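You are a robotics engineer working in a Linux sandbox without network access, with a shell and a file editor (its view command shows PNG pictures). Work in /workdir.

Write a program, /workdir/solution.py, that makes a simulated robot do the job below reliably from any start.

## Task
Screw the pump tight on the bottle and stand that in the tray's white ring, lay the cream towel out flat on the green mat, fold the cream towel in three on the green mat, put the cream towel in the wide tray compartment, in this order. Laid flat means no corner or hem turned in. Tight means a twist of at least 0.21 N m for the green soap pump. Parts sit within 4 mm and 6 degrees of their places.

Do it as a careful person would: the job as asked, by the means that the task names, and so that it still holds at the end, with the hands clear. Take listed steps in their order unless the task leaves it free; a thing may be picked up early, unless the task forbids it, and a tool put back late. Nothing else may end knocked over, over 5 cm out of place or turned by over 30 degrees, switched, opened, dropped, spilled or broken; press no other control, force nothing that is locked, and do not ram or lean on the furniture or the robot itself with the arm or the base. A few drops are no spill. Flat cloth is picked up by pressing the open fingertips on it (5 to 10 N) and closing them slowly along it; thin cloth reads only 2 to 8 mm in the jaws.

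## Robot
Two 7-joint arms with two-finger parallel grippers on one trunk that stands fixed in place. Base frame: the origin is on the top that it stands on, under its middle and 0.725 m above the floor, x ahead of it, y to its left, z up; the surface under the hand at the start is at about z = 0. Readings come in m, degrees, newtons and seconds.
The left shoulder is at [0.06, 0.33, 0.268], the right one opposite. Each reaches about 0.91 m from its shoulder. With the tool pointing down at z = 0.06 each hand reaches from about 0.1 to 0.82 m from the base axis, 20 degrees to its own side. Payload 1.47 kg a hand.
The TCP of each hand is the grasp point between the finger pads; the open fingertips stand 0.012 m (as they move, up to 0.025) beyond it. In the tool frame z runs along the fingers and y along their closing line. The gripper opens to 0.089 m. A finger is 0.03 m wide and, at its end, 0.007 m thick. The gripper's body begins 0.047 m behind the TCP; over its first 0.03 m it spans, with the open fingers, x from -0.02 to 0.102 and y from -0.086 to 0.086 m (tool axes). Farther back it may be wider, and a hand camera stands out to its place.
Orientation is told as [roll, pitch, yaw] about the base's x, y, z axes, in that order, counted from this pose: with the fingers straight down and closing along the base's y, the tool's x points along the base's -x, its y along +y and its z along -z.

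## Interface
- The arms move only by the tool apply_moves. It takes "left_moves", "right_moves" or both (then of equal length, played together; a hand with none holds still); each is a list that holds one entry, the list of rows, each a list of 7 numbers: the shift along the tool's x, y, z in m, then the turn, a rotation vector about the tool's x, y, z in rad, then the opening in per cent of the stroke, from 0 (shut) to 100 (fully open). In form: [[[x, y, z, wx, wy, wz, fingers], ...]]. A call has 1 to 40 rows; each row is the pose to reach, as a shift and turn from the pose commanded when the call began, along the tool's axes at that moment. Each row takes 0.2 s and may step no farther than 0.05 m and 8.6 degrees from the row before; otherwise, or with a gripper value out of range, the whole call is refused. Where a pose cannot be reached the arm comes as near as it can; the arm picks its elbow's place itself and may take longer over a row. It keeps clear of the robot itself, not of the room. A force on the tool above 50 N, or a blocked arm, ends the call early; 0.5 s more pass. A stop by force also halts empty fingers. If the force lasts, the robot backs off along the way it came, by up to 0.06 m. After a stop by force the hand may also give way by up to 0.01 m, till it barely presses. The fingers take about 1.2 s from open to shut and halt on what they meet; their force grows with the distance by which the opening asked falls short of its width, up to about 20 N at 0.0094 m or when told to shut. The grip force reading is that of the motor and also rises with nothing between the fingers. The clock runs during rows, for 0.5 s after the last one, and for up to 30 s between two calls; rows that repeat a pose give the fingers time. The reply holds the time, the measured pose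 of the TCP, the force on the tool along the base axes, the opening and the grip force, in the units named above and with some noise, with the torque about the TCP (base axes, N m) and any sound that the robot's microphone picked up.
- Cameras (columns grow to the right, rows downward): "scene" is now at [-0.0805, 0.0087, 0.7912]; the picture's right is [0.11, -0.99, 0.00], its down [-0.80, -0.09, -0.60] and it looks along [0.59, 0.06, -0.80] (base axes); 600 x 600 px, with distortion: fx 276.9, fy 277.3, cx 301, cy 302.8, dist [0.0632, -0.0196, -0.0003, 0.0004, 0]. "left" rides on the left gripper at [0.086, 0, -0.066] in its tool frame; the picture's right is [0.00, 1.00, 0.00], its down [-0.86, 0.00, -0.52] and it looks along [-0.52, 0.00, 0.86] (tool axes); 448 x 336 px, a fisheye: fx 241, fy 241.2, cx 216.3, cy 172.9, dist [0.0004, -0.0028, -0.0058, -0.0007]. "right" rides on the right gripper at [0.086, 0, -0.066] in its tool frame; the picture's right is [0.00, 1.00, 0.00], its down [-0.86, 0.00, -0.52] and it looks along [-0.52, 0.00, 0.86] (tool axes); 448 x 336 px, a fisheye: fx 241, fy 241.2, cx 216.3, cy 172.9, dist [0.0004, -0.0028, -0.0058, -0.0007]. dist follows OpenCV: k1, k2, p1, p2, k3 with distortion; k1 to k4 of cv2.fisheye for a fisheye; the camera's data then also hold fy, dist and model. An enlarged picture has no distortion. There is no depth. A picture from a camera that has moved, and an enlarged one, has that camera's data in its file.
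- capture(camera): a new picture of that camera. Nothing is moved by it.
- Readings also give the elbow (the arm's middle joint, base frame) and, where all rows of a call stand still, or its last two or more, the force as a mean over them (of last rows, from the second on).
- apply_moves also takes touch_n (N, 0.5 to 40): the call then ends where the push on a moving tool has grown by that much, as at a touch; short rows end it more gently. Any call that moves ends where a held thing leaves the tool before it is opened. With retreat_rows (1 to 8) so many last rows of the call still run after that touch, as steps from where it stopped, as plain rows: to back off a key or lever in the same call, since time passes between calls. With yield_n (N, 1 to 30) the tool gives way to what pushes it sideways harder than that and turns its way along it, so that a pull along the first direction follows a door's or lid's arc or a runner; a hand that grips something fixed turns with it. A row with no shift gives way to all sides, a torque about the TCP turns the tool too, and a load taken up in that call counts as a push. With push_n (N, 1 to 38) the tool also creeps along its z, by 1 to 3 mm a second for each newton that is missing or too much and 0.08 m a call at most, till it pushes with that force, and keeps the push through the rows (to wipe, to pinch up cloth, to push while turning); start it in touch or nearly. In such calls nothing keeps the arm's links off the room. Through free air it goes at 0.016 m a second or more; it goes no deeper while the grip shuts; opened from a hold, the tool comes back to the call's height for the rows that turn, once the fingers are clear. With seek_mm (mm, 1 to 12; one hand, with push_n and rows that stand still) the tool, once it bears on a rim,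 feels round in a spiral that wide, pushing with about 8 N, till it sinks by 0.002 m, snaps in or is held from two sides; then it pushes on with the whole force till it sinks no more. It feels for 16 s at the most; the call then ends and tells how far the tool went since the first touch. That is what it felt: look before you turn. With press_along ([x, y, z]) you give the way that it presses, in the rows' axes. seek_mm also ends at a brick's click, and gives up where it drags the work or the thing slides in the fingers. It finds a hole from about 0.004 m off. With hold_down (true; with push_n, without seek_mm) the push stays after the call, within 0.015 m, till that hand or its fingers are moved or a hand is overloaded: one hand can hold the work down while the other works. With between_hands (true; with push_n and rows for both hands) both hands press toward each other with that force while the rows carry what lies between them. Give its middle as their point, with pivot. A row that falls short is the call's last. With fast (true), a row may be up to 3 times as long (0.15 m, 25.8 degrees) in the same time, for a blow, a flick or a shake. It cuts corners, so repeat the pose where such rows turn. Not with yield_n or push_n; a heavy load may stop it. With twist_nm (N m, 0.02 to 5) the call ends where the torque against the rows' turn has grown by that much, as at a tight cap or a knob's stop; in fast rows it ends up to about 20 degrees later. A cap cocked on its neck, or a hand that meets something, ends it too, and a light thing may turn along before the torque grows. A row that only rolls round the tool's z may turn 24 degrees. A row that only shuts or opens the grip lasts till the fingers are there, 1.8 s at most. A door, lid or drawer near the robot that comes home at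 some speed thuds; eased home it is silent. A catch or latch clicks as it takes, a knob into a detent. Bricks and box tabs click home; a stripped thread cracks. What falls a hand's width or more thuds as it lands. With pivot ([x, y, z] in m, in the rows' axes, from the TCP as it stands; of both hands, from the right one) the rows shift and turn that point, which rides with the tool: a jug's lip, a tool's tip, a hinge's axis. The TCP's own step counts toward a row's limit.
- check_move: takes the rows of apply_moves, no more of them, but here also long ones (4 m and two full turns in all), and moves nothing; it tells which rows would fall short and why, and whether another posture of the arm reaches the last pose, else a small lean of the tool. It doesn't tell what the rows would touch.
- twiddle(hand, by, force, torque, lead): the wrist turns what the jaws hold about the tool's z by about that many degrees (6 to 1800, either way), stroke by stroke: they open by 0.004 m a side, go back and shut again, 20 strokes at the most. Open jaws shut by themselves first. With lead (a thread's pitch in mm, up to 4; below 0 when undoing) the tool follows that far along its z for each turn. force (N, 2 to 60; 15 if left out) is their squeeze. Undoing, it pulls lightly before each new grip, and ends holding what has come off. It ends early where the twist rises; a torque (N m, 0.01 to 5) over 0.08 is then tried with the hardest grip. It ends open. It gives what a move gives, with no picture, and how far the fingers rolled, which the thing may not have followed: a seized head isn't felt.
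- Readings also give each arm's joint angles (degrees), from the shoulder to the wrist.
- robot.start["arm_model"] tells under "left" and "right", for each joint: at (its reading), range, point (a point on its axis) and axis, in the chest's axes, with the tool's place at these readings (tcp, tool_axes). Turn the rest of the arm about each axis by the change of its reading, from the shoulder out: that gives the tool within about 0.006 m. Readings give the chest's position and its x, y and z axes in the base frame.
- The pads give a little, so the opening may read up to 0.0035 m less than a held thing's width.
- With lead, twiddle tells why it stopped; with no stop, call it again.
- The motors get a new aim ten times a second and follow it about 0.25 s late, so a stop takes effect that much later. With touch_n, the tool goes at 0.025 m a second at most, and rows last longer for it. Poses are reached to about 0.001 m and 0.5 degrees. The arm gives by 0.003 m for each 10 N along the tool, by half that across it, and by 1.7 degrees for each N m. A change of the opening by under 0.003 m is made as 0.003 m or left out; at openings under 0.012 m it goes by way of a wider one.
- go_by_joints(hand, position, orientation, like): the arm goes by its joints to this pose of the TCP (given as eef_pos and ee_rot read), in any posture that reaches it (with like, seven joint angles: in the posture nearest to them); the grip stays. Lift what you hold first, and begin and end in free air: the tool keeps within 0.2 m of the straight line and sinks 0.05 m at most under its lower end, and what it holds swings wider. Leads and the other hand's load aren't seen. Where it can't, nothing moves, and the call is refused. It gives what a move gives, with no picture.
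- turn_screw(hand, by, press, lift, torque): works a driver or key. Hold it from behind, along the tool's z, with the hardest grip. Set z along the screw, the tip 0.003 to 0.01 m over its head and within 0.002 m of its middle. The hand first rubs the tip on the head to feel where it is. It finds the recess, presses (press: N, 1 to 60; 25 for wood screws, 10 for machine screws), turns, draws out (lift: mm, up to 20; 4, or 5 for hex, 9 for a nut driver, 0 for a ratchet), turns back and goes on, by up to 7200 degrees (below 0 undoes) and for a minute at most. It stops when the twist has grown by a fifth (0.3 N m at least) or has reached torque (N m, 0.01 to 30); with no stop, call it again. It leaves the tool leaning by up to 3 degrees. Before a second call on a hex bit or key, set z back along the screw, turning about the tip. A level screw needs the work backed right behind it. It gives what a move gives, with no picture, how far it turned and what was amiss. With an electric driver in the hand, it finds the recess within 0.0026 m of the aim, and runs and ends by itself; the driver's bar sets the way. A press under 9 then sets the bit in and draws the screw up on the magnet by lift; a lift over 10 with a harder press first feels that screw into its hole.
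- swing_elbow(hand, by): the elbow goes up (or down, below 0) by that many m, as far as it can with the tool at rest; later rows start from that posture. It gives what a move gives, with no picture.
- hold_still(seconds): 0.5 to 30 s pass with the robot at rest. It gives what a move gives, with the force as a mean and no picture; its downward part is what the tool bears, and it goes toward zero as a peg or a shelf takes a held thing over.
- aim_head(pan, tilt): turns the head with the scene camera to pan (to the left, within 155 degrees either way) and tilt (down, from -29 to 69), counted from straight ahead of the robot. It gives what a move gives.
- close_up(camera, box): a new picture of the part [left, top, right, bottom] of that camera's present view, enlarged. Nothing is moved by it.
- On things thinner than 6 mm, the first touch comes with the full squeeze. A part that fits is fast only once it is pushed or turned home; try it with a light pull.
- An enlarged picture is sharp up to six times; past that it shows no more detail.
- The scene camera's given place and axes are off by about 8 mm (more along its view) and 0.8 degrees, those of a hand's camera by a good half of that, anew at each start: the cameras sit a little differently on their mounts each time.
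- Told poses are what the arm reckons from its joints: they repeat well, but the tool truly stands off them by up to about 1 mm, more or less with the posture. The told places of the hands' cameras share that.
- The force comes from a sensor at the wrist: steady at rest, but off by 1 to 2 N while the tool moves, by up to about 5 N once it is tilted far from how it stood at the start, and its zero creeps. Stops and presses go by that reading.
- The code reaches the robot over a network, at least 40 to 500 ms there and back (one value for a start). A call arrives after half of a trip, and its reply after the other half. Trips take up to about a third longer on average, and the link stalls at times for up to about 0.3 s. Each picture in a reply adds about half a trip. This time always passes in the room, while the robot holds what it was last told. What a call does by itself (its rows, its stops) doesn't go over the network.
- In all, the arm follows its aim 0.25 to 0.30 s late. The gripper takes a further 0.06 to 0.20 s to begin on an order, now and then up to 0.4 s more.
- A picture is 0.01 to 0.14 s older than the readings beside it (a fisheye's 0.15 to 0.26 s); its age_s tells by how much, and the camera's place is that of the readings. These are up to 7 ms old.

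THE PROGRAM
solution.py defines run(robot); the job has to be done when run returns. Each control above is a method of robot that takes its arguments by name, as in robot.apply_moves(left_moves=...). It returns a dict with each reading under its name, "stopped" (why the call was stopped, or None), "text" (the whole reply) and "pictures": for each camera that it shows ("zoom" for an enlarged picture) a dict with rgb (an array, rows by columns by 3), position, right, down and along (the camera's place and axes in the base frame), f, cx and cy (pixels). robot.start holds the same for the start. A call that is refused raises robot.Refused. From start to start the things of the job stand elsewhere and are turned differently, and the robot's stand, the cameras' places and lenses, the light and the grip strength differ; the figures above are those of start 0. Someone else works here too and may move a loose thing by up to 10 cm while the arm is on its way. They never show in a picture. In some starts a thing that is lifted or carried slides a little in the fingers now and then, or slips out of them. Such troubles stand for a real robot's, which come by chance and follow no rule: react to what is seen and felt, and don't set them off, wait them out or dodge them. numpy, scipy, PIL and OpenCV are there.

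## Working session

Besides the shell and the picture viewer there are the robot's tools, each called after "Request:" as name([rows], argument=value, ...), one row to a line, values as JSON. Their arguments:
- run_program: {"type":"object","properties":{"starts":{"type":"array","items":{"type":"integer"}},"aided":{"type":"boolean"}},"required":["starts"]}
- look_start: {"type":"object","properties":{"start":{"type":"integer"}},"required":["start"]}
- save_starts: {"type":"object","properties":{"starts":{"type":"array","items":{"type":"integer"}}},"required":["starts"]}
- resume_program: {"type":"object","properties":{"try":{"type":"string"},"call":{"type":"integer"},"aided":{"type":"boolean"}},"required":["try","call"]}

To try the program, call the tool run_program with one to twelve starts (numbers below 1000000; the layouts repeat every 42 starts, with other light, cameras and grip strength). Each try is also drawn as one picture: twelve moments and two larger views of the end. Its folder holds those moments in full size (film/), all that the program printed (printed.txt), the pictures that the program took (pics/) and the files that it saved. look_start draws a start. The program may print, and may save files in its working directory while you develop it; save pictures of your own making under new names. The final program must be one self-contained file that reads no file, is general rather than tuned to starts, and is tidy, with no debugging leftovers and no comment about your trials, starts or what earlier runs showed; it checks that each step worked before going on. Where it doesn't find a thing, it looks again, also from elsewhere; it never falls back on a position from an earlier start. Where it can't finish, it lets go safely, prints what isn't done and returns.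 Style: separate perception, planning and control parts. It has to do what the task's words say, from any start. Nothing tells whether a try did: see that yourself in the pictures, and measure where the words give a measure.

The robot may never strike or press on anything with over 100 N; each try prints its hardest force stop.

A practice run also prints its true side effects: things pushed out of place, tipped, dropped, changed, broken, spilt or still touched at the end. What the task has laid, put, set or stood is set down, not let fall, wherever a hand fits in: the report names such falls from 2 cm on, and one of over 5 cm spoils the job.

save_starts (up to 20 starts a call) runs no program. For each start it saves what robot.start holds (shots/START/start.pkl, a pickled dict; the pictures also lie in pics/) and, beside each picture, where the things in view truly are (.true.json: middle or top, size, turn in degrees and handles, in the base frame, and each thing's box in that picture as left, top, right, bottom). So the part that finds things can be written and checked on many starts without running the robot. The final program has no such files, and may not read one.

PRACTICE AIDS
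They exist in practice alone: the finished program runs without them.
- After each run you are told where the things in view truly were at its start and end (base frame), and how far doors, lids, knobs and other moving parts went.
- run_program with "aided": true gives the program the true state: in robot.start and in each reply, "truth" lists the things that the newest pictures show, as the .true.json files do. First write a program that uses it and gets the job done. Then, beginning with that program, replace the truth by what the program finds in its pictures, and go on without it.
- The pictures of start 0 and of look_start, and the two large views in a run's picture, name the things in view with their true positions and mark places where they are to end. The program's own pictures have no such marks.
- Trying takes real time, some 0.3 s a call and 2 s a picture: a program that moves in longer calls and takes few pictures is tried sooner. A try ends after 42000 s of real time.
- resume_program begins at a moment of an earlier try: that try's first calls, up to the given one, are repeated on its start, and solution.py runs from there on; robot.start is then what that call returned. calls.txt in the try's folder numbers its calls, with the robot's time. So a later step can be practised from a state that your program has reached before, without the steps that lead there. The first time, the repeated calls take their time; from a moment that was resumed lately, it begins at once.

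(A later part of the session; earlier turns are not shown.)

```bash
cd /workdir && cat src/21_scene.py src/30_arm.py; cat mk.sh dev/hooks.py dev/wrap.py dev/quick.py dev/full.py
```

```text
# ---------------------------------------------------------------- perception: the mat, the tray and the cameras

MAT_SIZE = np.array([0.5, 0.4])
TRAY_SIZE = np.array([0.26, 0.32])
TRAY_HEIGHT = 0.02
TRAY_FLOOR = 0.005
MOUNT_ERROR = {"scene": (0.008, 0.014), "left": (0.0045, 0.008), "right": (0.0045, 0.008)}
ARM_ERROR = (0.0005, 0.001)


def find_rectangle(pictures, size, height, inside, outside):
    """The rectangle that best parts one surface from those around it, and the share of it that was seen."""
    cell, votes = 0.005, 0.0
    for picture in pictures:
        view = TopView(picture, [0.35, 0.0], 0.8, cell, height)
        votes = votes + np.float32(view.kind == inside) - np.float32(np.isin(view.kind, outside))
    votes = np.clip(votes, -1, 1).astype(np.float32)
    offsets = np.stack(np.indices((141, 141)), -1) * cell - 0.35
    found = []
    for yaw in range(0, 180, 3):
        depth = Box([0, 0], yaw, size).distance(offsets)
        shape = np.float32(depth < 0) - np.float32((depth >= 0) & (depth < 0.03))
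        score = cv2.filter2D(votes, -1, shape, borderType=cv2.BORDER_CONSTANT)
        found.append((score.max(), yaw, np.unravel_index(score.argmax(), score.shape)))
    _, yaw, peak = max(found)
    box = Box(view.place(peak), yaw, size)
    return box, float(np.mean(votes[box.distance(view.points) < 0]))


def sides(box):
    """Middle, outward normal and length of each side."""
    return [(box.centre + sign * normal * depth / 2, sign * normal, length) for sign in (1, -1)
            for normal, depth, length in ((box.along, *box.size), (box.across, *box.size[::-1]))]


def edge_points(picture, middle, normal, length, reach, inside, outside):
    """Points along a side, within `reach` of it, where one surface gives way to another."""
    along = np.linspace(-0.5, 0.5, 31)[:, None, None] * (length - 0.035) * np.cross(UP, normal)
    across = np.linspace(-1, 1, 61)[:, None] * (reach + 0.008) * normal
    grid = middle + along + across
    colours = sum(picture.sample(grid + np.cross(UP, normal) * shift) for shift in (-0.003, 0, 0.003)) / 3
    kind, span, points = picture.surfaces(colours), int(round(30 * 0.008 / (reach + 0.008))), []
    for row, kinds, line in zip(colours, kind, grid):
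        fit = np.cumsum(kinds == inside) - np.cumsum(np.isin(kinds, outside))
        k = int(np.mean(np.flatnonzero(fit == fit.max())))
        if not span <= k < len(row) - span:
            continue
        before, after = slice(k - span, k - span // 2), slice(k + span // 2 + 1, k + span + 1)
        if np.all(kinds[before] == inside) and np.all(np.isin(kinds[after], outside)):
            a, b = row[before].mean(0), row[after].mean(0)
            share = (row[k - span:k + span + 1] - b) @ (a - b) / ((a - b) @ (a - b))
            points.append(line[k - span] + (line[1] - line[0]) * (share.sum() - 0.5))
    return np.array(points).reshape(-1, 3)


def corrected(picture, mount, error):
    """The picture with its camera shifted and turned by an error that is given in the mount's axes."""
    change = Rotation.from_rotvec(mount @ error[3:]).as_matrix()
    return picture.placed(picture.position + mount @ error[:3], change @ picture.axes)


def calibrate(shots, mat):
    """Fits the mat's place and each camera's mounting error to the mat's edges in (camera, mount, picture) shots."""
    cameras = list(MOUNT_ERROR)
    spread = np.concatenate([[0.05, 0.05, 5.0]] + [np.repeat(MOUNT_ERROR[c], 3) for c in cameras]
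                            + [np.repeat(ARM_ERROR, 3)] * len(shots))

    def unpack(x):
        x = x * spread
        errors = x[3:].reshape(-1, 6)
        placed = [corrected(picture, mount, errors[cameras.index(camera)] + errors[3 + i])
                  for i, (camera, mount, picture) in enumerate(shots)]
        return Box(mat.centre[:2] + x[:2], mat.yaw + x[2], mat.size), dict(zip(cameras, errors)), placed

    def misses(x, rays):
        box, _, placed = unpack(x)
        out = [x]
        for picture, seen in zip(placed, rays):
            for (middle, normal, _), ray in zip(sides(box), seen):
                plane = unit(np.cross(middle - picture.position, np.cross(UP, normal)))
                miss = ray @ picture.axes.T @ plane / 0.0012
                out.append(miss / (1 + miss ** 2 / 4) ** 0.35)
        return np.concatenate(out)

    x = np.zeros(len(spread))
    for reach in (0.035, 0.012, 0.006):
        box, _, placed = unpack(x)
        rays = [[unit(edge_points(p, *side, reach, MAT, [TABLE]) - p.position) @ p.axes for side in sides(box)]
                for p in placed]
        x = optimize.least_squares(misses, x, args=(rays,), max_nfev=12).x
    return unpack(x)[:2]


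def refine_tray(pictures, tray):
    """Fits the tray to its outline, which is the top of a wall seen from within and the foot of one seen from outside."""
    for reach in (0.016, 0.006):
        rows, misses = [np.diag([0.02, 0.02, 0.002])], [np.zeros(3)]
        for picture, (middle, normal, length) in itertools.product(pictures, sides(tray)):
            height = 0.0 if (picture.position - middle) @ normal > 0 else TRAY_HEIGHT
            points = edge_points(picture, middle + UP * height, normal, length - 0.02, reach, TRAY, [MAT, TABLE])
            lever = np.cross(points - tray.centre, normal)[:, 2]
            rows.append(np.column_stack([np.tile(normal[:2], (len(points), 1)), lever]))
            misses.append((points - middle) @ normal)
        rows, misses = np.vstack(rows), np.concatenate(misses)
        step = optimize.least_squares(lambda x: rows @ x - misses, np.zeros(3), loss="soft_l1", f_scale=0.001).x
        tray = Box(tray.centre[:2] + step[:2], tray.yaw + np.degrees(step[2]), tray.size)
    return tray


# ---------------------------------------------------------------- planning: the arms

# Balls that cover the right arm: (link, x, y, z, radius), from the shoulder with all joints at zero.
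ARM_BALLS = np.array([
    (0, 0, 0, -0.235, 0.060), (0, 0, 0, -0.160, 0.052), (1, 0, 0, -0.080, 0.052), (1, 0, 0, 0.000, 0.058),
    (2, 0, 0.085, 0.000, 0.055), (2, 0, 0.080, 0.105, 0.052), (2, 0, 0, 0.130, 0.055), (2, 0, 0, 0.210, 0.050),
    (3, 0.045, 0, 0.285, 0.062), (4, 0.050, -0.085, 0.293, 0.052), (4, -0.010, -0.075, 0.385, 0.050),
    (4, -0.025, 0, 0.420, 0.050), (4, -0.025, 0, 0.490, 0.046), (5, -0.025, -0.050, 0.555, 0.042),
    (5, -0.025, -0.055, 0.635, 0.044), (6, -0.025, 0.010, 0.635, 0.048), (6, -0.101, 0, 0.635, 0.048),
    (6, -0.101, 0, 0.705, 0.044)])
# Balls that cover a gripper and its camera: (x, y, z, radius) in the tool frame.
HAND_BALLS = np.array([
    (0, 0, -0.125, 0.040), (0, 0, -0.075, 0.030), (0.048, 0, -0.095, 0.022), (0.084, 0, -0.073, 0.024),
    (0, 0.050, -0.062, 0.022), (0, -0.050, -0.062, 0.022), (0, 0.025, -0.020, 0.017), (0, -0.025, -0.020, 0.017)])
BALL_RADII = np.r_[ARM_BALLS[:, 4], HAND_BALLS[:, 3]]
KEPT_RADII = BALL_RADII + 0.017 * (np.arange(len(BALL_RADII)) < 4)          # as the other arm has to keep off them
FIRST_HAND_BALL = len(ARM_BALLS)
FIRST_WRIST_BALL = FIRST_HAND_BALL - 4
FIRST_ELBOW_BALL = 8
# The head's pole with its bracket: (x, y, z, radius).
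POLE_BALLS = np.array([(0, 0, 0.03, 0.045), (0, 0, 0.09, 0.04), (0.04, 0, 0.125, 0.026)]
                      + [(-0.01 - 0.17 * z, 0, z, 0.028) for z in np.arange(0.18, 0.7, 0.05)]
                      + [(-0.13, 0, 0.78, 0.09)])
SHOULDER_SWEEP = 0.155          # the room that an arm needs about its shoulder to swing freely
READY_POSTURE = np.radians([0, -32, 0, 118, 0, 94, 0])
REST_POSTURE = np.radians([0, -32, 0, 100, 0, 40, 0])


def ball_gaps(a, radii_a, b, radii_b):
    """Smallest gap between two sets of balls; the leading axes are batches."""
    distance = np.linalg.norm(a[..., :, None, :] - b[..., None, :, :], axis=-1)
    return (distance - radii_a[:, None] - radii_b[None, :]).min(axis=(-1, -2))


class Arm:
    """Kinematics of one arm. Every method works on a batch of joint vectors."""

    def __init__(self, start, hand):
        model = start["arm_model"][hand]
        chest, origin = np.array(start["chest axes"]).T, np.array(start["chest position"])
        self.hand = hand
        self.limits = np.radians(model["range"])
        self.balls_at_zero = np.zeros((len(ARM_BALLS), 3))
        self._describe(np.array(model["point"]) @ chest.T + origin, np.array(model["axis"]) @ chest.T,
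                       chest @ model["tcp"] + origin, chest @ np.array(model["tool_axes"]).T)
        tcp, axes, points, directions, _ = self.forward(-np.radians([model["at"]]))
        self._describe(points[0], directions[0], tcp[0], axes[0])
        self.shoulder = self.points[0]
        self.balls_at_zero = self.shoulder + ARM_BALLS[:, 1:4] * [1, -SIDE[hand], 1]

    def _describe(self, points, directions, tcp, axes):
        self.points, self.directions, self.tcp = points, unit(directions), tcp
        self.axes = Rotation.from_matrix(axes).as_matrix()
        self.cross = np.array([np.cross(np.eye(3), d) for d in self.directions])

    def forward(self, q):
        """TCP, tool axes, joint points, joint axes and the frames of the links."""
        rotation, shift = np.tile(np.eye(3), (len(q), 1, 1)), np.zeros((len(q), 3))
        points, directions, frames = [], [], []
        for i, k in enumerate(self.cross):
            frames.append((rotation, shift))
            points.append(rotation @ self.points[i] + shift)
            directions.append(rotation @ self.directions[i])
            angle = q[:, i, None, None]
            rotation = rotation @ (np.eye(3) + np.sin(angle) * k + (1 - np.cos(angle)) * (k @ k))
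            shift = points[-1] - rotation @ self.points[i]
        return rotation @ self.tcp + shift, rotation @ self.axes, np.stack(points, 1), np.stack(directions, 1), frames

    def balls(self, q):
        tcp, axes, _, _, frames = self.forward(q)
        arm = [frames[int(link)][0] @ centre + frames[int(link)][1]
               for link, centre in zip(ARM_BALLS[:, 0], self.balls_at_zero)]
        hand = tcp[:, None] + HAND_BALLS[:, :3] @ axes.transpose(0, 2, 1)
        return np.concatenate([np.stack(arm, 1), hand], 1)

    def solve(self, q, position, axes, rounds):
        """Least joint motion from q towards a pose; gives the joints and the miss that is left."""
        for _ in range(rounds):
            tcp, now, points, directions, _ = self.forward(q)
            spin = Rotation.from_matrix(axes @ now.transpose(0, 2, 1)).as_rotvec()
            error = np.concatenate([position - tcp, 0.25 * spin], 1)
            jacobian = np.concatenate([np.cross(directions, tcp[:, None] - points), 0.25 * directions], 2)
            gram = jacobian.transpose(0, 2, 1) @ jacobian + 2e-4 * np.eye(6)
            change = (jacobian @ np.linalg.solve(gram, error[..., None]))[..., 0]
            q = q + change / np.maximum(1.0, np.abs(change).max(1, keepdims=True) / 0.5)
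        return q, np.linalg.norm(error, axis=1)

    def postures(self, positions, axes):
        """Postures with the elbow swung variously for each pose, and the pose that each belongs to."""
        swings = np.radians([-100, -70, -40, -15, 15, 40, 70, 100])
        owner = np.repeat(np.arange(len(positions)), len(swings))
        swing = np.tile(swings, len(positions))
        positions, axes = positions[owner], axes[owner]
        wrist = positions - 0.2 * axes[:, :, 2] - self.shoulder
        sense = self.directions[0, 2]
        azimuth = np.arctan2(wrist[:, 1], wrist[:, 0])
        roll = np.arctan2(axes[:, 1, 0], axes[:, 0, 0]) - azimuth
        far = np.clip((np.linalg.norm(wrist[:, :2], axis=1) - 0.3) / 0.35, 0, 1)
        q = np.stack([sense * (azimuth + swing * (1 - 0.7 * far)), -0.6 + 1.2 * far, -sense * swing * 0.8,
                      2.3 - 1.5 * far, 0 * far, 1.3 + 0 * far, -sense * wrap(roll, 2 * np.pi)], 1)
        q, miss = self.solve(q, positions, axes, 24)
        q = wrap(q, 2 * np.pi)
        good = (miss < 1e-3) & (self.room_in_joints(q) > 0.03) & (np.abs(q[:, 4]) < 2.6)
        return q[good], owner[good]

    def room_in_joints(self, q):
        room = np.minimum(q - self.limits[:, 0], self.limits[:, 1] - q)
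        return np.minimum(room.min(1), q[:, 3] - 0.12)

    def clearance(self, balls):
        """Smallest gap of the arm to itself, the other shoulder, the pole and the table."""
        radii, elbow, wrist, hand = BALL_RADII, FIRST_ELBOW_BALL, FIRST_WRIST_BALL, FIRST_HAND_BALL
        gaps = [ball_gaps(balls[:, wrist:], radii[wrist:], balls[:, :elbow], radii[:elbow]),
                ball_gaps(balls[:, hand:], radii[hand:], balls[:, elbow:wrist + 2], radii[elbow:wrist + 2]) + 0.01,
                ball_gaps(balls[:, wrist:], radii[wrist:], self.shoulder[None] * [1, -1, 1], np.array([SHOULDER_SWEEP])),
                ball_gaps(balls[:, 4:], radii[4:], POLE_BALLS[:, :3], POLE_BALLS[:, 3]),
                (balls[:, 4:hand, 2] - radii[4:hand]).min(1) - 0.01,
                (balls[:, hand:-2, 2] - radii[hand:-2]).min(1) + 0.005]
        return np.min(gaps, axis=0)


#!/bin/bash
# mk.sh experiment.py : library + hooks + experiment
cd /workdir; cat src/[0-8]*.py dev/hooks.py "$@" > solution.py; python3 dev/undef.py solution.py && date
import pickle as _pk, time as _tm, traceback as _tb
np.set_printoptions(precision=4,suppress=True,linewidth=200)
_LOG=open('log.txt','w')
def log(*a): print(*a,file=_LOG,flush=True)
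class Spy:
    def __init__(s,r):
        s._r=r; s.start=r.start; s.Refused=r.Refused; s.n=0; s.t0=_tm.time(); s.truth={}; s.last=r.start; s.keep=[]; s._note(r.start)
    def _note(s,r):
        for t in r.get('truth',[]): s.truth[t['name']]=t
    def __getattr__(s,name):
        f=getattr(s._r,name)
        def call(**k):
            s.n+=1
            try: r=f(**k)
            except s.Refused as e:
                log(f'#{s.n} {name} REFUSED {str(e)[:250]}'); raise
            s._note(r)
            if name in('capture','close_up'):
                pic=r['pictures'][k['camera'] if name=='capture' else 'zoom']
                cv2.imwrite(f'p{s.n:03d}.png',pic['rgb'][:,:,::-1])
                _pk.dump(dict(pic=pic,camera=k['camera'],truth=dict(s.truth),reply={a:b for a,b in s.last.items() if a not in('pictures','text')}),open(f'p{s.n:03d}.pkl','wb'))
                log(f'#{s.n} {name} {k}')
            elif 'clock' in r:
                s.last=r
                hs=[h for h in HANDS if h+'_moves' in k or k.get('hand')==h] or HANDS
                o={a:b for a,b in k.items() if not a.endswith('_moves') and a not in('position','orientation','like','hand')}
                ex=[x[:170] for x in r['text'].split('\n') if not x.startswith(('left_','right_','clock','chest','head')) and 'joints allow' not in x]
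                for h in hs:
                    log(f"#{s.n} {name[:5]} {o or ''} t={r['clock']}/{_tm.time()-s.t0:.0f} {h[0]} p={r[h+'_eef_pos']} r={r[h+'_ee_rot']} F={r[h+'_force']} T={r[h+'_wrist_torque']} g={r[h+'_finger_gap']}/{r[h+'_grasp_force']}".replace(', ',','))
                if ex: log('      >>',ex)
            else: log(f'#{s.n} {name}',r['text'][:250])
            return r
        return call
def tw(spy):
    t=spy.truth.get('cream towel')
    if t: log('   towel',t['own_corners'],t['lies_open'],t['top_z'])
    return t
def tp(spy):
    for n in('green soap pump','ribbed bottle'):
        t=spy.truth.get(n)
        if t: log('   ',n,t['centre'],'yaw',t['yaw'],'tilt',t['tilt'],{k:v for k,v in t.items() if k not in('name','centre','yaw','tilt','size','foot_top_z','box')})
def true_room(spy):
    room=Room(); T=spy.truth
    room.mat=Box(T['green mat']['top'],T['green mat']['yaw'],T['green mat']['size'])
    t=T['washstand tray']; room.tray=Box(t['centre'],t['yaw'],t['size'][:2])
    if 'ribbed bottle' in T:
        c=T['ribbed bottle']['centre']; room.things['bottle']=np.array([[c[0],c[1],z,r] for z,r in((0.025,0.028),(0.055,0.028),(0.085,0.018))])
    return room
import warnings; warnings.filterwarnings('ignore',message='Gimbal')
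def instrument(spy,rig,eyes):
    real=eyes.picture
    def picture(*a,**k):
        p=real(*a,**k); _pk.dump(dict(pic=p.data,cast=p.cast,camera=a[0],truth=dict(spy.truth),pose={h:rig.pose(h) for h in HANDS},joints=rig.joints()),open(f'c{spy.n:03d}.pkl','wb')); return p
    eyes.picture=picture
def show(v):
    if isinstance(v,Pump): return f'Pump(c={v.collar},stem={v.stem},noz={bearing(v.nozzle):.0f},m={v.match:.2f})'
    if isinstance(v,Box): return f'Box({v.centre[:2]},{v.yaw:.1f},{v.size})'
    if isinstance(v,Corner): return f'Corner({v.point[:2]},in={v.inward:.0f},ang={v.angle:.0f},f={v.fault:.1f})'
    if isinstance(v,Outline): return f'Outline(area={v.share:.2f},{[show(c) for c in v.corners]})'
    if isinstance(v,(tuple,list)): return '('+','.join(show(x) for x in v[:6])+')'
    if isinstance(v,dict): return '{'+','.join(f'{k}:{show(x)}' for k,x in v.items())+'}'
    if isinstance(v,np.ndarray): return str(v) if v.size<5 else '[..]'
    if isinstance(v,float): return f'{v:.4g}'
    return str(v)[:60] if isinstance(v,(int,str,bool,type(None))) else '.'
def trace(obj,names,after=None):
    for name in names.split():
        def wrap_(f,name=name):
            def g(*a,**k):
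                log('ENTER',name,show(a))
                try: r=f(*a,**k)
                except Failure as e: log('RAISE',name,repr(e)); raise
                log('LEAVE',name,show(r))
                if after: after()
                return r
            return g
        if isinstance(obj,dict): obj[name]=wrap_(obj[name])
        else: setattr(obj,name,wrap_(getattr(obj,name)))
def true_pump(spy):
    T=spy.truth; P=T.get('green soap pump'); H=T.get('green soap pump head')
    if not P: return
    c=np.array(P['centre'])
    if P['tilt']<30: a=UP
    else:
        a=heading(P['yaw']+90); a=a*np.sign(a@((np.array(H['centre'])-c) if H else heading(T['washstand tray']['yaw'])))
    B=T.get('ribbed bottle',{})
    log('    TRUE collar',c+0.034*a,'stem',a,'tilt',P['tilt'],'yaw',P['yaw'],'| bottle',B.get('centre'),B.get('tilt'),B.get('yaw'))
def surveyed(spy,eyes):
    if 'green mat' not in spy.truth or 'washstand tray' not in spy.truth: return
    tr=true_room(spy); room=eyes.room
    d=lambda x,y:f'{1000*(x.centre-y.centre)[0]:5.1f} {1000*(x.centre-y.centre)[1]:5.1f} {wrap(x.yaw-y.yaw,180):5.1f}'
    log('SURVEY mat',d(room.mat,tr.mat),'tray',d(room.tray,tr.tray),'true ring',tr.tray.world(*RING_IN_TRAY))
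def dump_state(eyes):
    room=eyes.room; b=lambda x:(x.centre.tolist(),x.yaw,x.size.tolist())
    log('STATE',repr(dict(errors={k:v.tolist() for k,v in eyes.errors.items()},casts={k:np.asarray(v).tolist() for k,v in eyes.casts.items()},mat=b(room.mat),tray=b(room.tray),things={k:v.tolist() for k,v in room.things.items()})))
def quick(spy):
    room=true_room(spy); pl=Planner(spy.start,room); rig=Rig(spy,pl); eyes=Eyes(rig)
    for h in HANDS+HANDS[:1]: rig.rest(h)
    p=eyes._capture('scene'); eyes.casts['scene']=colour_cast([p]); p=Picture(p.data,eyes.casts['scene'])
    mat,err=calibrate([('scene',p.axes,p)],room.mat); q=corrected(p,p.axes,err['scene'])
    ch=turn(UP,room.mat.yaw-mat.yaw); q=q.carried(ch,room.mat.centre-ch@mat.centre)
    eyes.errors['scene']=np.r_[p.axes.T@(q.position-p.position),p.axes.T@Rotation.from_matrix(q.axes@p.axes.T).as_rotvec()]
    eyes.overviews=[q]; instrument(spy,rig,eyes)
    return rig,eyes
def which(robot): return START_OF.get(round(float(robot.start['pictures']['scene']['f']),3),0)
def towel_hooks(spy,rig,eyes,cl,job,limit):
    look=cl.look
    def lk(*a):
        limit(); o=look(*a); tw(spy); b=o.rectangle()
        log('LOOK',spy.n,show(o),show(b),f'short={o.shortfall(Box(b.centre,b.yaw,TOWEL_SIZE)):.4f} folds={job.folds} hems',[(h.long,round(float(h.fault),1)) for h in o.hems()])
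        if job.folds: eyes.picture('scene',b.centre,0.19)
        return o
    cl.look=lk
    take=cl.take; pinch=cl.pinch; P={}
    def tk(plans,pinches):
        P['plans']=plans; log('TAKE',{h:(p.point[:2].round(3).tolist(),round(p.outlet),p.twist,p.lean,round(p.opening,3)) for h,p in pinches.items()},'merit',round(float(plans['left'].merit),1),'end',{h:(plans[h].poses[-1][0].round(3).tolist(),reading_from_axes(plans[h].poses[-1][1]).round().tolist()) for h in HANDS})
        take(plans,pinches)
    def pn(pinches,*a):
        pinch(pinches,*a)
    cl.take,cl.pinch=tk,pn
    lay=cl.lay
    def ly(l,plans,st):
        log('LAY',show(l.site),f'{l.first_yaw:.0f}>{l.first_yaw+l.swivel:.0f} span {l.span:.3f} onward {bearing(l.onward):.0f} face {getattr(l,"face",0)} var {VAR.get("name")}'); lay(l,plans,st)
    cl.lay=ly
    trace(cl,'lay_by_hem lay_by_diagonal fold stow free_hands stretch'); trace(job,'lies_flat'); trace(eyes,'follow_tray')
    tl=eyes.towel
    def tw_(*a):
        o=tl(*a); tw(spy); return o
    eyes.towel=tw_
def full(robot,minutes=80,pump=True):
    spy=Spy(robot); pl=Planner(robot.start,Room()); rig=Rig(spy,pl); eyes=Eyes(rig)
    def limit():
        if _tm.time()-spy.t0>minutes*60: raise RuntimeError('limit')
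    try:
        eyes.survey(); surveyed(spy,eyes); dump_state(eyes); instrument(spy,rig,eyes)
        D=Dispenser(rig,eyes)
        def plimit():
            true_pump(spy)
            if spy.n>330: raise RuntimeError('limit')
        trace(D,'put_back find_ring find_bottle pick check_hold feel_in seat insert hand_over take_from_above twist tighten stand_in_ring leave_in_ring'.replace(' feel_in',''),plimit)
        try: D.run(); surveyed(spy,eyes); print('pump done',rig.reply['clock'],spy.n)
        except Exception as e:
            log(_tb.format_exc()); print('PUMP EXC',repr(e))
            for h in HANDS: rig.set_down(h)
        dump_state(eyes); log('TOWEL',spy.n)
        cl=Cloth(rig,eyes); job=Laundry(cl); log('HOMES',[(round(float(c),1),show(b)) for c,b in job.homes]); towel_hooks(spy,rig,eyes,cl,job,limit)
        job.run(); print('towel done',rig.reply['clock'],spy.n)
    except Exception as e: log(_tb.format_exc()); print('EXC',repr(e))
```

```bash
cd /workdir && cat src/22_pump_see.py && cat dev/sub.py dev/tm.sh && cat dev/tmock.py 2>/dev/null | head -150
```

```text
# ---------------------------------------------------------------- perception: the pump, the bottle and the ring

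def hoop(radius, height, out=0.0):
    angles = np.linspace(0, 2 * np.pi, 24, endpoint=False)
    return np.column_stack([out + radius * np.cos(angles), radius * np.sin(angles), np.full(24, height)])


# The pump's parts as convex shapes, green or not, from the collar's middle: x along the nozzle, z up the stem.
PUMP_PARTS = [(np.vstack([hoop(*h) for h in part]), green) for part, green in (
    ([(0.0147, -0.0086), (0.0147, 0.0061), (0.0122, 0.0086)], 1),
    ([(0.0147, 0.0061)], 1),
    ([(0.0089, 0.0086), (0.0089, 0.0117)], 0),
    ([(0.0066, 0.0244), (0.0066, 0.0335)], 1),
    ([(0.0086, 0.0325), (0.0086, 0.0386), (0.0061, 0.0411), (0.003, 0.0345, 0.0295), (0.003, 0.0386, 0.0295)], 1))]
PUMP_GREEN_MIDDLE = np.array([0.003, 0.0, 0.013])
COLLAR_RADIUS = 0.0145
BOTTLE_RADIUS = 0.025
NECK_HEIGHT = 0.091
# White circles: radius, how far beside it the white has ended, and height over the floor that they stand on.
NECK_CIRCLES = [(0.011, 0.0022, NECK_HEIGHT), (0.013, 0.003, 0.0745)]
BOTTLE_CIRCLES = NECK_CIRCLES + [(0.0205, 0.005, 0.004)]
RING_CIRCLE = (0.029, 0.0045, 0.007)
RING_IN_TRAY = np.array([-0.0925, -0.0695])
COMPARTMENT_IN_TRAY = np.array([0.035, 0.0])
COMPARTMENT_SIZE = np.array([0.178, 0.306])


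class Pump:
    """The middle of the pump's collar, and its axes: nozzle, side, stem."""

    def __init__(self, collar, axes, match=0.0):
        self.collar, self.axes, self.match = collar, axes, match
        self.nozzle, self.stem = axes[:, 0], axes[:, 2]
        self.upright = self.stem[2] > 0.7

    def moved(self, change, frame):
        return Pump(self.collar + frame @ change[:3], Rotation.from_rotvec(frame @ change[3:], degrees=True).as_matrix() @ self.axes)


class PumpView:
    """Matches the pump's shape to the green and to the edges in a picture."""

    def __init__(self, picture):
        self.picture = picture
        colours = cv2.GaussianBlur(picture.rgb.astype(np.float32), (0, 0), 1.2)
        hues, kind = picture.hues(colours), picture.surfaces(colours)
        neutral = colours / np.exp([picture.cast[0], 0.0, picture.cast[1]])
        green = neutral[..., 1] > 1.55 * neutral[..., ::2].max(-1) + 2
        ground = np.isin(kind, (TABLE, TRAY)) | ((colours.max(-1) > 16) & (hues[..., 0] > 0.1))
        self.evidence = np.select([green, ground, kind == MAT], [1.0, -1.0, -0.4], -0.1).astype(np.float32)
        self.green = max(green.sum(), 1)
        slopes = np.stack(np.gradient(np.log(colours + 5), axis=(1, 0)), -1)
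        size = np.sqrt(np.sum(slopes ** 2, (2, 3)))
        slopes /= (np.maximum(ndimage.maximum_filter(size, 5), 0.04))[..., None, None]
        u, v = slopes[..., 0], slopes[..., 1]
        self.edges = cv2.GaussianBlur(np.stack([(u * u - v * v).sum(-1), 2 * (u * v).sum(-1)], -1), (0, 0), 2.5)

    def match(self, pump):
        """How well the green fills the pump's shape, and how well edges follow the outlines of its parts."""
        shape, lines = np.zeros(self.evidence.shape, np.uint8), []
        for part, green in PUMP_PARTS:
            outline = np.clip(self.picture.project(pump.collar + part @ pump.axes.T), -2e3, 2e3)
            hull = cv2.convexHull(np.round(outline * 16).astype(np.int32))
            cv2.fillConvexPoly(shape, hull, green, shift=4)
            lines.append(np.stack([hull[:, 0], np.roll(hull[:, 0], -1, 0)], 1) / 16)
        start, end = np.concatenate(lines).astype(np.float32).transpose(1, 0, 2)
        du, dv = (end - start).T
        length, points = np.hypot(du, dv) + 1e-6, start + (end - start) * np.float32([0.1, 0.3, 0.5, 0.7, 0.9])[:, None, None]
        seen = cv2.remap(self.edges, points[..., 0], points[..., 1], cv2.INTER_LINEAR).mean(0)
        along = np.sum((seen[:, 0] * (dv * dv - du * du) - seen[:, 1] * 2 * du * dv) / length) / length.sum()
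        return cv2.mean(self.evidence, shape)[0] * cv2.countNonZero(shape) / self.green, along

    def find(self, spot, floor, with_bottle):
        """The pump that is seen towards a spot: lying on the floor, or upright on the bottle."""
        lying = [(floor + (BOTTLE_RADIUS if with_bottle else COLLAR_RADIUS),
                  np.column_stack([heading(yaw + 90) * side, UP * side, heading(yaw)]))
                 for yaw in range(0, 360, 15) for side in (1, -1)]
        upright = [(floor + NECK_HEIGHT, turn(UP, yaw)) for yaw in range(0, 360, 15)]
        eye, fits = self.picture.position, []
        for poses, spread in ((lying, (0.005, 0.0005, 0.005, 1, 10, 25)), (upright, (0.005, 0.005, 0.002, 1, 1, 20))):
            guesses = []
            for height, axes in poses:
                middle = axes @ PUMP_GREEN_MIDDLE
                guesses.append(Pump(eye + (spot - eye) * (height + middle[2] - eye[2]) / (spot[2] - eye[2]) - middle, axes))
            fits += [fit_pump([self], guess, spread) for guess in sorted(guesses, key=lambda pump: self.match(pump)[0])[-2:]]
        return max(fits, key=lambda pump: pump.match)


def fit_pump(views, guess, spread, frame=None):
    """The best match about a guess; `spread` tells how far off that may be, along and about the frame's or its own axes."""
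    frame = guess.axes if frame is None else frame

    def match(x):
        pump = guess.moved(x * spread, frame)
        return np.mean([view.match(pump) for view in views], axis=0)

    def improve(x, size, weights):
        options = {"initial_simplex": x + size * np.eye(7, 6), "xatol": 0.015, "fatol": 3e-4, "maxfev": 350}
        found = optimize.minimize(lambda x: 0.004 * x @ x - match(x) @ weights, x, method="Nelder-Mead", options=options)
        return found.fun, found.x
    starts = [np.zeros(6), improve(np.zeros(6), 0.8, (1.0, 0.3))[1]]
    best = min((improve(improve(x, 0.5, (0.5, 2.0))[1], -0.2, (0.3, 2.0)) for x in starts), key=lambda found: found[0])[1]
    pump = guess.moved(best * spread, frame)
    return Pump(pump.collar, pump.axes, match(best)[0])


def green_spots(picture, centre, radius):
    """Where there are green patches of about the pump's size, the nearest to the centre first."""
    view = TopView(picture, centre, radius, 0.002, 0.02)
    green = ndimage.binary_opening(view.kind == PUMP)
    labels, count = ndimage.label(ndimage.binary_dilation(green, iterations=6))
    patches = [view.points[green & (labels == k + 1)] for k in range(count)]
    spots = [patch.mean(0) for patch in patches if 2.5e-4 < len(patch) * view.cell ** 2 < 6e-3]
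    return sorted(spots, key=lambda spot: np.linalg.norm(spot - centre))


def find_circles(picture, centre, reach, circles):
    """Where white circles stand one above the other within reach of a point, and how plainly they show."""
    neutral = picture.rgb / np.exp([picture.cast[0], 0.0, picture.cast[1]])
    light = cv2.GaussianBlur(np.log(neutral.min(-1) + 10).astype(np.float32), (0, 0), 0.7)
    spokes = np.array([heading(yaw) for yaw in range(0, 360, 15)])
    offsets = [(radius + np.array([-width, 0, width]))[:, None, None] * spokes + UP * height for radius, width, height in circles]

    def contrast(inner, on, outer):
        ridge = np.sort(np.minimum(on - inner, on - outer) + 0.25 * (2 * on - inner - outer), axis=0)
        return ridge[2:-6].mean(0)
    cell, margin, count = 0.0012, 30, 2 * int(reach / 0.0012) + 1
    ticks = (np.arange(count + 2 * margin) - count // 2 - margin) * cell
    grid, scores = centre + np.stack(np.broadcast_arrays(ticks[:, None], ticks[None, :], 0.0), -1), 0.0
    for rims in offsets:
        plane = picture.sample(grid + UP * rims[0, 0, 2], light)
        cells = margin + np.round(rims[..., :2] / cell).astype(int)
        scores = scores + contrast(*(np.array([plane[i:i + count, j:j + count] for i, j in rim]) for rim in cells))
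    middle = grid[margin:-margin, margin:-margin].reshape(-1, 3)[scores.argmax()]
    for step in (cell / 2, cell / 8):
        near = middle + np.array([(i, j, 0) for i in range(-4, 5) for j in range(-4, 5)]) * step
        scores = sum(contrast(*(picture.sample(rim[:, None] + near, light) for rim in rims)) for rims in offsets)
        middle = near[scores.argmax()]
    return middle, float(scores.max())


def oriented_tray(tray, ring):
    """The tray turned so that its wide compartment lies along its first axis, and set by its ring."""
    yaw = tray.yaw + (180 if tray.local(ring)[0] > 0 else 0)
    return Box(Box(ring, yaw, tray.size).world(*-RING_IN_TRAY), yaw, tray.size)


def sub(f,a,b):
    f='/workdir/src/'+f; s=open(f).read(); assert s.count(a)==1,(f,s.count(a),a); open(f,'w').write(s.replace(a,b))
def between(f,a,b,new):
    f='/workdir/src/'+f; s=open(f).read(); i=s.index(a); j=s.index(b,i) if b else len(s); open(f,'w').write(s[:i]+new+s[j:])
#!/bin/bash
# tm.sh seed starts... : dry runs on two cores
export OMP_NUM_THREADS=1 OPENBLAS_NUM_THREADS=1; cd /workdir; seed=$1; shift; a=(); b=(); i=0
for s in "$@"; do if ((i%2)); then a+=($s); else b+=($s); fi; ((i++)); done
python3 dev/tmock.py $seed "${a[@]}" > /tmp/a.txt 2>&1 & python3 dev/tmock.py $seed "${b[@]}" > /tmp/b.txt 2>&1; wait; cat /tmp/a.txt /tmp/b.txt | sort -n | cut -c1-330
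# dry run of the towel job on the kinematic mock: tmock.py seed start...
exec(open('/workdir/dev/mock.py').read())
import time,warnings; warnings.filterwarnings('ignore')
def dry(s,seed):
    m,rig,eyes,cl,T=setup(s); room=rig.planner.room; rng=np.random.default_rng(s+1000*seed)
    room.clutter=c=Clutter(room.mat,room.tray,eyes.overviews); c.free|=eyes.hidden(eyes.overviews[0],'scene')(c.view.points); c._measure(); c.update=lambda o:None
    eyes.follow_tray=lambda:None
    h=Box(T['cream towel']['centre'],rng.uniform(0,360),[1,1])
    eyes.poly=h.world(np.array([0.14,0.06,0.0,-0.07,-0.1,-0.1,-0.07,0,0.06]),np.array([0,0.08,0.1,0.08,0.03,-0.03,-0.08,-0.1,-0.08]))
    out=[]; jit=lambda b:Box(b.centre+rng.normal(0,0.006,3),b.yaw+rng.normal(0,2),b.size)
    lay0,carry0,fold0=cl.lay,cl.carry,cl.fold; S=dict(n=0)
    def lay(l,plans,st):
        lay0(l,plans,st); b=jit(l.site); sg=np.sign(l.onward@b.across)
        if st==DIAGONAL_SPAN:
            eyes.poly=b.world(np.array([0.23,0.11,0,-0.11,-0.23]),sg*np.array([0.11,-0.10,-0.032,-0.10,0.11])); k=rng.choice([0,4]); eyes.seam=(eyes.poly[2],0.2*eyes.poly[2]+0.8*eyes.poly[k]); out.append(f'M{l.site.yaw:.0f}')
        else:
            eyes.seam=None; S['n']+=1; eyes.poly=b.corners(); k=''
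            if S['n']==1:
                i=rng.integers(4); P=b.corners(); eyes.poly=np.vstack([P[:i],P[i]+unit(P[i-1]-P[i])*0.05,P[i]+unit(P[(i+1)%4]-P[i])*0.05,P[i+1:]])
            else: k=f" off{room.mat.distance(l.site.corners()).max()*1000:.0f} tr{room.tray.distance(l.site.grid(30,30)).min()*1000:.0f} cl{room.clutter.distance(l.site.grid(30,30)).min()*1000:.0f}"
            out.append(f"{'L' if l.site.size[0]>0.3 else 's'}({l.first_yaw:.0f}>{l.first_yaw+l.swivel:.0f} m{plans['left'].merit:.1f}{k})")
    def carry(scripts,**k):
        carry0(scripts,**k)
        if len(scripts)==1 and k.get('step')==0.02 and k.get('smooth') and job.folds==0:
            (hd,(a,b)),=scripts.items(); u=unit(at_height(b[0]-a[0],0)); t=Box(a[0]-u*0.04,bearing(u),[1,1])
            eyes.poly=t.world(np.array([0,0.08,0.25,0.25,0.08]),np.array([0,-0.08,-0.03,0.03,0.08])); eyes.seam=None; out.append('trail-'+hd[0])
    def fold(boxes,flap,below):
        b=fold0(boxes,flap,below)
        if b: eyes.poly=Box(b.world(-flap/2,0),b.yaw,[b.size[0]-flap,b.size[1]]).corners()
        out.append(f'fold{b.yaw%360:.0f}' if b else 'NOFOLD'); return b
    stow0=cl.stow
    def stow(p):
        r=stow0(p); c=compartment(room.tray); eyes.poly=Box(c.centre,c.yaw,p.size).corners(); out.append('stow'); return r
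    cl.stow=stow
    cl.lay,cl.carry,cl.fold=lay,carry,fold; job=Laundry(cl); worst=0
    try:
        for i in range(12):
            t=time.time()
            try: done=job.step()
            except Mishap as e: out.append(f'MISHAP({str(e)[-12:]} {m.short[-1:]})'); cl.free_hands(); done=False
            worst=max(worst,time.time()-t)
            if done: out.append('stowed'); break
        else: out.append('UNFINISHED')
    except Failure as e: out.append(f'FAIL {e}')
    print(s,f't={m.t:.0f} cpu={worst:.1f}',' '.join(out),flush=True)
if __name__=='__main__':
    for s in sys.argv[2:]: dry(int(s),int(sys.argv[1]))
```

```bash
cd /workdir && cat src/36_pump_plan.py; ls dev runs | head -150 | tr '\n' ' '
```

```text
# ---------------------------------------------------------------- planning: the pump and the bottle

COLLAR_ON_RIM = 0.0985          # heights of the collar's middle over the floor that the bottle stands on
COLLAR_ON_THREAD = 0.092
COLLAR_SEATED = 0.088
COLLAR_IN_SIGHT = 0.2
SIDE_GRIP_LEAN = 20.0
GRIP_ABOVE_COLLAR = 0.016
BODY_BELOW_COLLAR = 0.056
THREAD_PITCH = 0.004


class Held:
    """The pump as it sits in a hand."""

    def __init__(self, pose, pump):
        self.collar, self.axes = pose[1].T @ (pump.collar - pose[0]), pose[1].T @ pump.axes

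    def pump(self, pose):
        return Pump(pose[0] + pose[1] @ self.collar, pose[1] @ self.axes)

    def pointing(self, stem, collar, axes):
        """The tool pose close to `axes` that gives the pump's stem a direction and puts its collar at a point."""
        axes = Rotation.align_vectors([stem], [axes @ self.axes[:, 2]])[0].as_matrix() @ axes
        return collar - axes @ self.collar, axes

    def upright(self, collar, axes):
        return self.pointing(UP, collar, axes)

    def sighting(self, target, height, axes, through):
        """The upright pose, with the collar at a height, that shows a target in line with a point of the tool frame."""
        position, axes = self.upright(UP * height, axes)
        eye, sight = position + axes @ CAMERA_IN_TOOL, axes @ (through - CAMERA_IN_TOOL)
        return position + target - eye - sight * (target[2] - eye[2]) / sight[2], axes


def bottle_balls(foot, with_pump=False):
    sizes = [(0.02, 0.028), (0.05, 0.028), (0.08, 0.02)] + [(0.11, 0.03)] * with_pump
    return np.array([[*(foot + UP * height), radius] for height, radius in sizes])


def side_grip(pump, way, lean):
    """The pose that takes the collar from a side, with the camera at the head's end."""
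    way = unit(way - pump.stem * (way @ pump.stem))
    axes = turn(np.cross(way, pump.stem), -lean) @ np.column_stack([pump.stem, np.cross(way, pump.stem), way])
    return pump.collar - axes[:, 2] * COLLAR_RADIUS + pump.stem * 0.002, axes


def pick_ways(pump):
    """Directions and leans for taking the collar, each with its cost."""
    if pump.upright:
        return [(heading(yaw), SIDE_GRIP_LEAN, 0.0) for yaw in range(0, 360, 20)]
    return [(turn(pump.stem, roll) @ -UP, lean, abs(lean - SIDE_GRIP_LEAN) / 15 + abs(roll) / 8)
            for lean in (20, 10, 30, 0, -20) for roll in (0, -12, 12)]


def pick_script(pump, way, lean):
    grip, axes = side_grip(pump, way, lean)
    near = grip - unit(way) * 0.05
    hover = near + UP * 0.06
    return [(hover, axes), (near, axes), (grip, axes), (at_height(grip, 0.2), axes)]


def lay_down_scripts(held, spots):
    """Ways of laying the pump down at one of the spots so that it is easily taken again."""
    scripts = []
    for spot, yaw in itertools.product(spots, range(0, 360, 45)):
        stem = heading(yaw)
        pose = held.pointing(stem, spot + UP * COLLAR_RADIUS + stem * 0.015, tool(yaw + 180))
        again = side_grip(held.pump(pose), -UP, SIDE_GRIP_LEAN)
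        scripts.append([(pose[0] + UP * 0.16, pose[1]), (pose[0] + UP * 0.02, pose[1]), again])
    return scripts


def insertion_scripts(held, foot):
    """Ways of bringing the pump down on the neck, starting it on the thread and lifting the bottle, with their costs."""
    scripts, costs = [], []
    for yaw, twist in itertools.product(range(0, 360, 15), (30, 0)):
        axes = tool(yaw, SIDE_GRIP_LEAN - 90)
        down = [held.upright(foot + UP * z, turn(UP, -less) @ axes)
                for z, less in ((COLLAR_IN_SIGHT, 0), (COLLAR_ON_THREAD, 0), (COLLAR_ON_THREAD, twist), (0.17, twist))]
        looks = [held.sighting(foot + UP * NECK_HEIGHT, foot[2] + z, axes, [0, 0, -0.01]) for z in (0.25, COLLAR_IN_SIGHT)]
        scripts.append(looks + down)
        costs.append(0.0 if twist else 1.0)
    return scripts, costs


def screw_scripts(pump):
    """Half a turn with the fingers down over the head and the nozzle out between them."""
    grip, nozzle = pump.collar + UP * GRIP_ABOVE_COLLAR, bearing(pump.nozzle)
    return [[(grip + UP * 0.1, tool(yaw)), (grip, tool(yaw)), (grip, tool(yaw - 90)), (grip, tool(yaw - 178))]
            for yaw in (nozzle, nozzle + 180)]


def holder_scripts(collar):
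    """Ways of closing in on the bottle's body with the fingers level."""
    body = collar - UP * BODY_BELOW_COLLAR
    return [[(body - heading(way) * back, tool(way, 90)) for back in (0.1, 0.004)] for way in range(0, 360, 15)]


def plan_handover(planner, hand, held, pose, now):
    """Plans lifting the bottle to where the other hand can hold its body and this one can then turn the collar."""
    holder, collar = OTHER[hand], held.pump(pose).collar
    lifted, options = held.upright(at_height(collar, max(0.17, collar[2])), pose[1]), []
    angles = np.array([0, -35, 35, -70, 70, -110, 110])
    for share, height in itertools.product((0.0, 0.35, 0.7, 1.0), (0.24, 0.3)):
        spot = at_height(collar + (np.array([0.42, 0.0, 0.0]) - collar) * share, height)
        shows = [held.upright(spot, turn(UP, angle) @ pose[1]) for angle in angles]
        scripts = [[pose, lifted, show, (show[0] - unit(show[1][:, 2] * [1, 1, 0]) * 0.07, show[1])] for show in shows]
        for mine in planner.one(hand, scripts, now, np.abs(angles) / 350, from_here=True)[:3]:
            showing = {**now, hand: mine.joints[mine.stops[2]]}
            theirs = planner.reachable(holder, planner.one(holder, holder_scripts(spot), showing), showing)
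            if theirs:
                after = {hand: mine.joints[-1], holder: theirs.joints[-1]}
                screw = planner.reachable(hand, planner.one(hand, screw_scripts(held.pump(mine.poses[2])), after), after)
                if screw:
                    options.append((mine.merit + theirs.merit + screw.merit - 1.2 * share - 12 * height, mine, theirs))
    return max(options, key=lambda option: option[0])[1:] if options else None


def ring_scripts(held, ring):
    """Ways of carrying the bottle to where the camera sees the ring past it, and of lowering it into the ring."""
    return [[held.sighting(ring, 0.17, tool(yaw), CAMERA_IN_TOOL + [0, 0, 1])]
            + [held.upright(ring + UP * z, tool(yaw)) for z in (0.13, COLLAR_SEATED, 0.165)] for yaw in range(0, 360, 20)]


def ring_grip(planner, hand, pose, pump, ring, now):
    """The grip on the collar, leaning no more than need be, from which the ring is best reached."""
    options = [(-np.inf, pose)]
    for lean in (0, -22, 22, -40, 40):
        spin = turn(pose[1][:, 1], lean)
        grip = pump.collar + spin @ (pose[0] - pump.collar), spin @ pose[1]
        plans = planner.one(hand, ring_scripts(Held(grip, pump), ring), {**now, OTHER[hand]: REST_POSTURE})
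        if plans and (lean == 0 or planner.one(hand, [[pose, grip]], now, from_here=True)):
            options.append((plans[0].merit - abs(lean) / 30, grip))
    return max(options, key=lambda option: option[0])[1]


def next_probe(misses, spread):
    """The level offset at which a hole most likely lies, after misses (offset, how far off it must have been)."""
    grid = np.stack(np.meshgrid(*[np.linspace(-3.5, 3.5, 43) * spread] * 2), -1).reshape(-1, 2)
    odds = np.exp(-np.sum(grid ** 2, 1) / (2 * spread ** 2))
    for offset, capture in misses:
        odds *= 1 - 0.93 * np.exp(-(np.sum((grid - offset[:2]) ** 2, 1) / capture ** 2) ** 2)
    return at_height(grid[ndimage.gaussian_filter(odds.reshape(43, 43), 2.0).argmax()], 0.0)


dev: e1.py e10.py e11.py e12.py e13.py e14.py e2.py e3.py e4.py e5.py e6.py e7.py e8.py e9.py fmt.py full.py homes.py hooks.py ids.py kin0.py lg.sh lib0.py looks.py mh.py mock.py nofold.py off.py ov.py pmock.py pv.sh quick.py sites.py sub.py tm.sh tmock.py tp.py track_test.py tv.py undef.py wrap.py  runs: 002_start1 005_start0 006_start2 007_start14 007_start2 007_start8 007_start9 008_start1 008_start3 008_start5 008_start7 009_start0 009_start1 009_start11 009_start14 009_start16 009_start18 009_start2 009_start20 009_start21 009_start4 009_start8 009_start9 010_start0 010_start1 010_start14 010_start16 010_start18 010_start2 010_start4 010_start8 010_start9 011_start0 011_start1 011_start11 011_start16 011_start17 011_start2 012_start0 012_start1 012_start11 012_start2 012_start29 013_start0 014_start0 015_start0 016_start0 017_start0 017_start1 017_start11 017_start12 017_start2 017_start29 018_start0 018_start11 018_start12 018_start2 018_start29 018_start35 018_start39 018_start43 018_start52 018_start58 018_start63 018_start80 019_start12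 020_start0 020_start1 020_start11 020_start12 020_start13 020_start16 020_start17 020_start2 020_start28 020_start29 020_start3 020_start36 021_start0 021_start11 021_start12 021_start17 021_start28 021_start29 021_start35 021_start38 021_start43 021_start52 021_start63 021_start80 022_start42 022_start43 022_start44 022_start46 022_start47 022_start53 022_start54 022_start55 022_start59 022_start64 022_start71 022_start78 023_start42 023_start43 023_start44 023_start45 023_start46 
```

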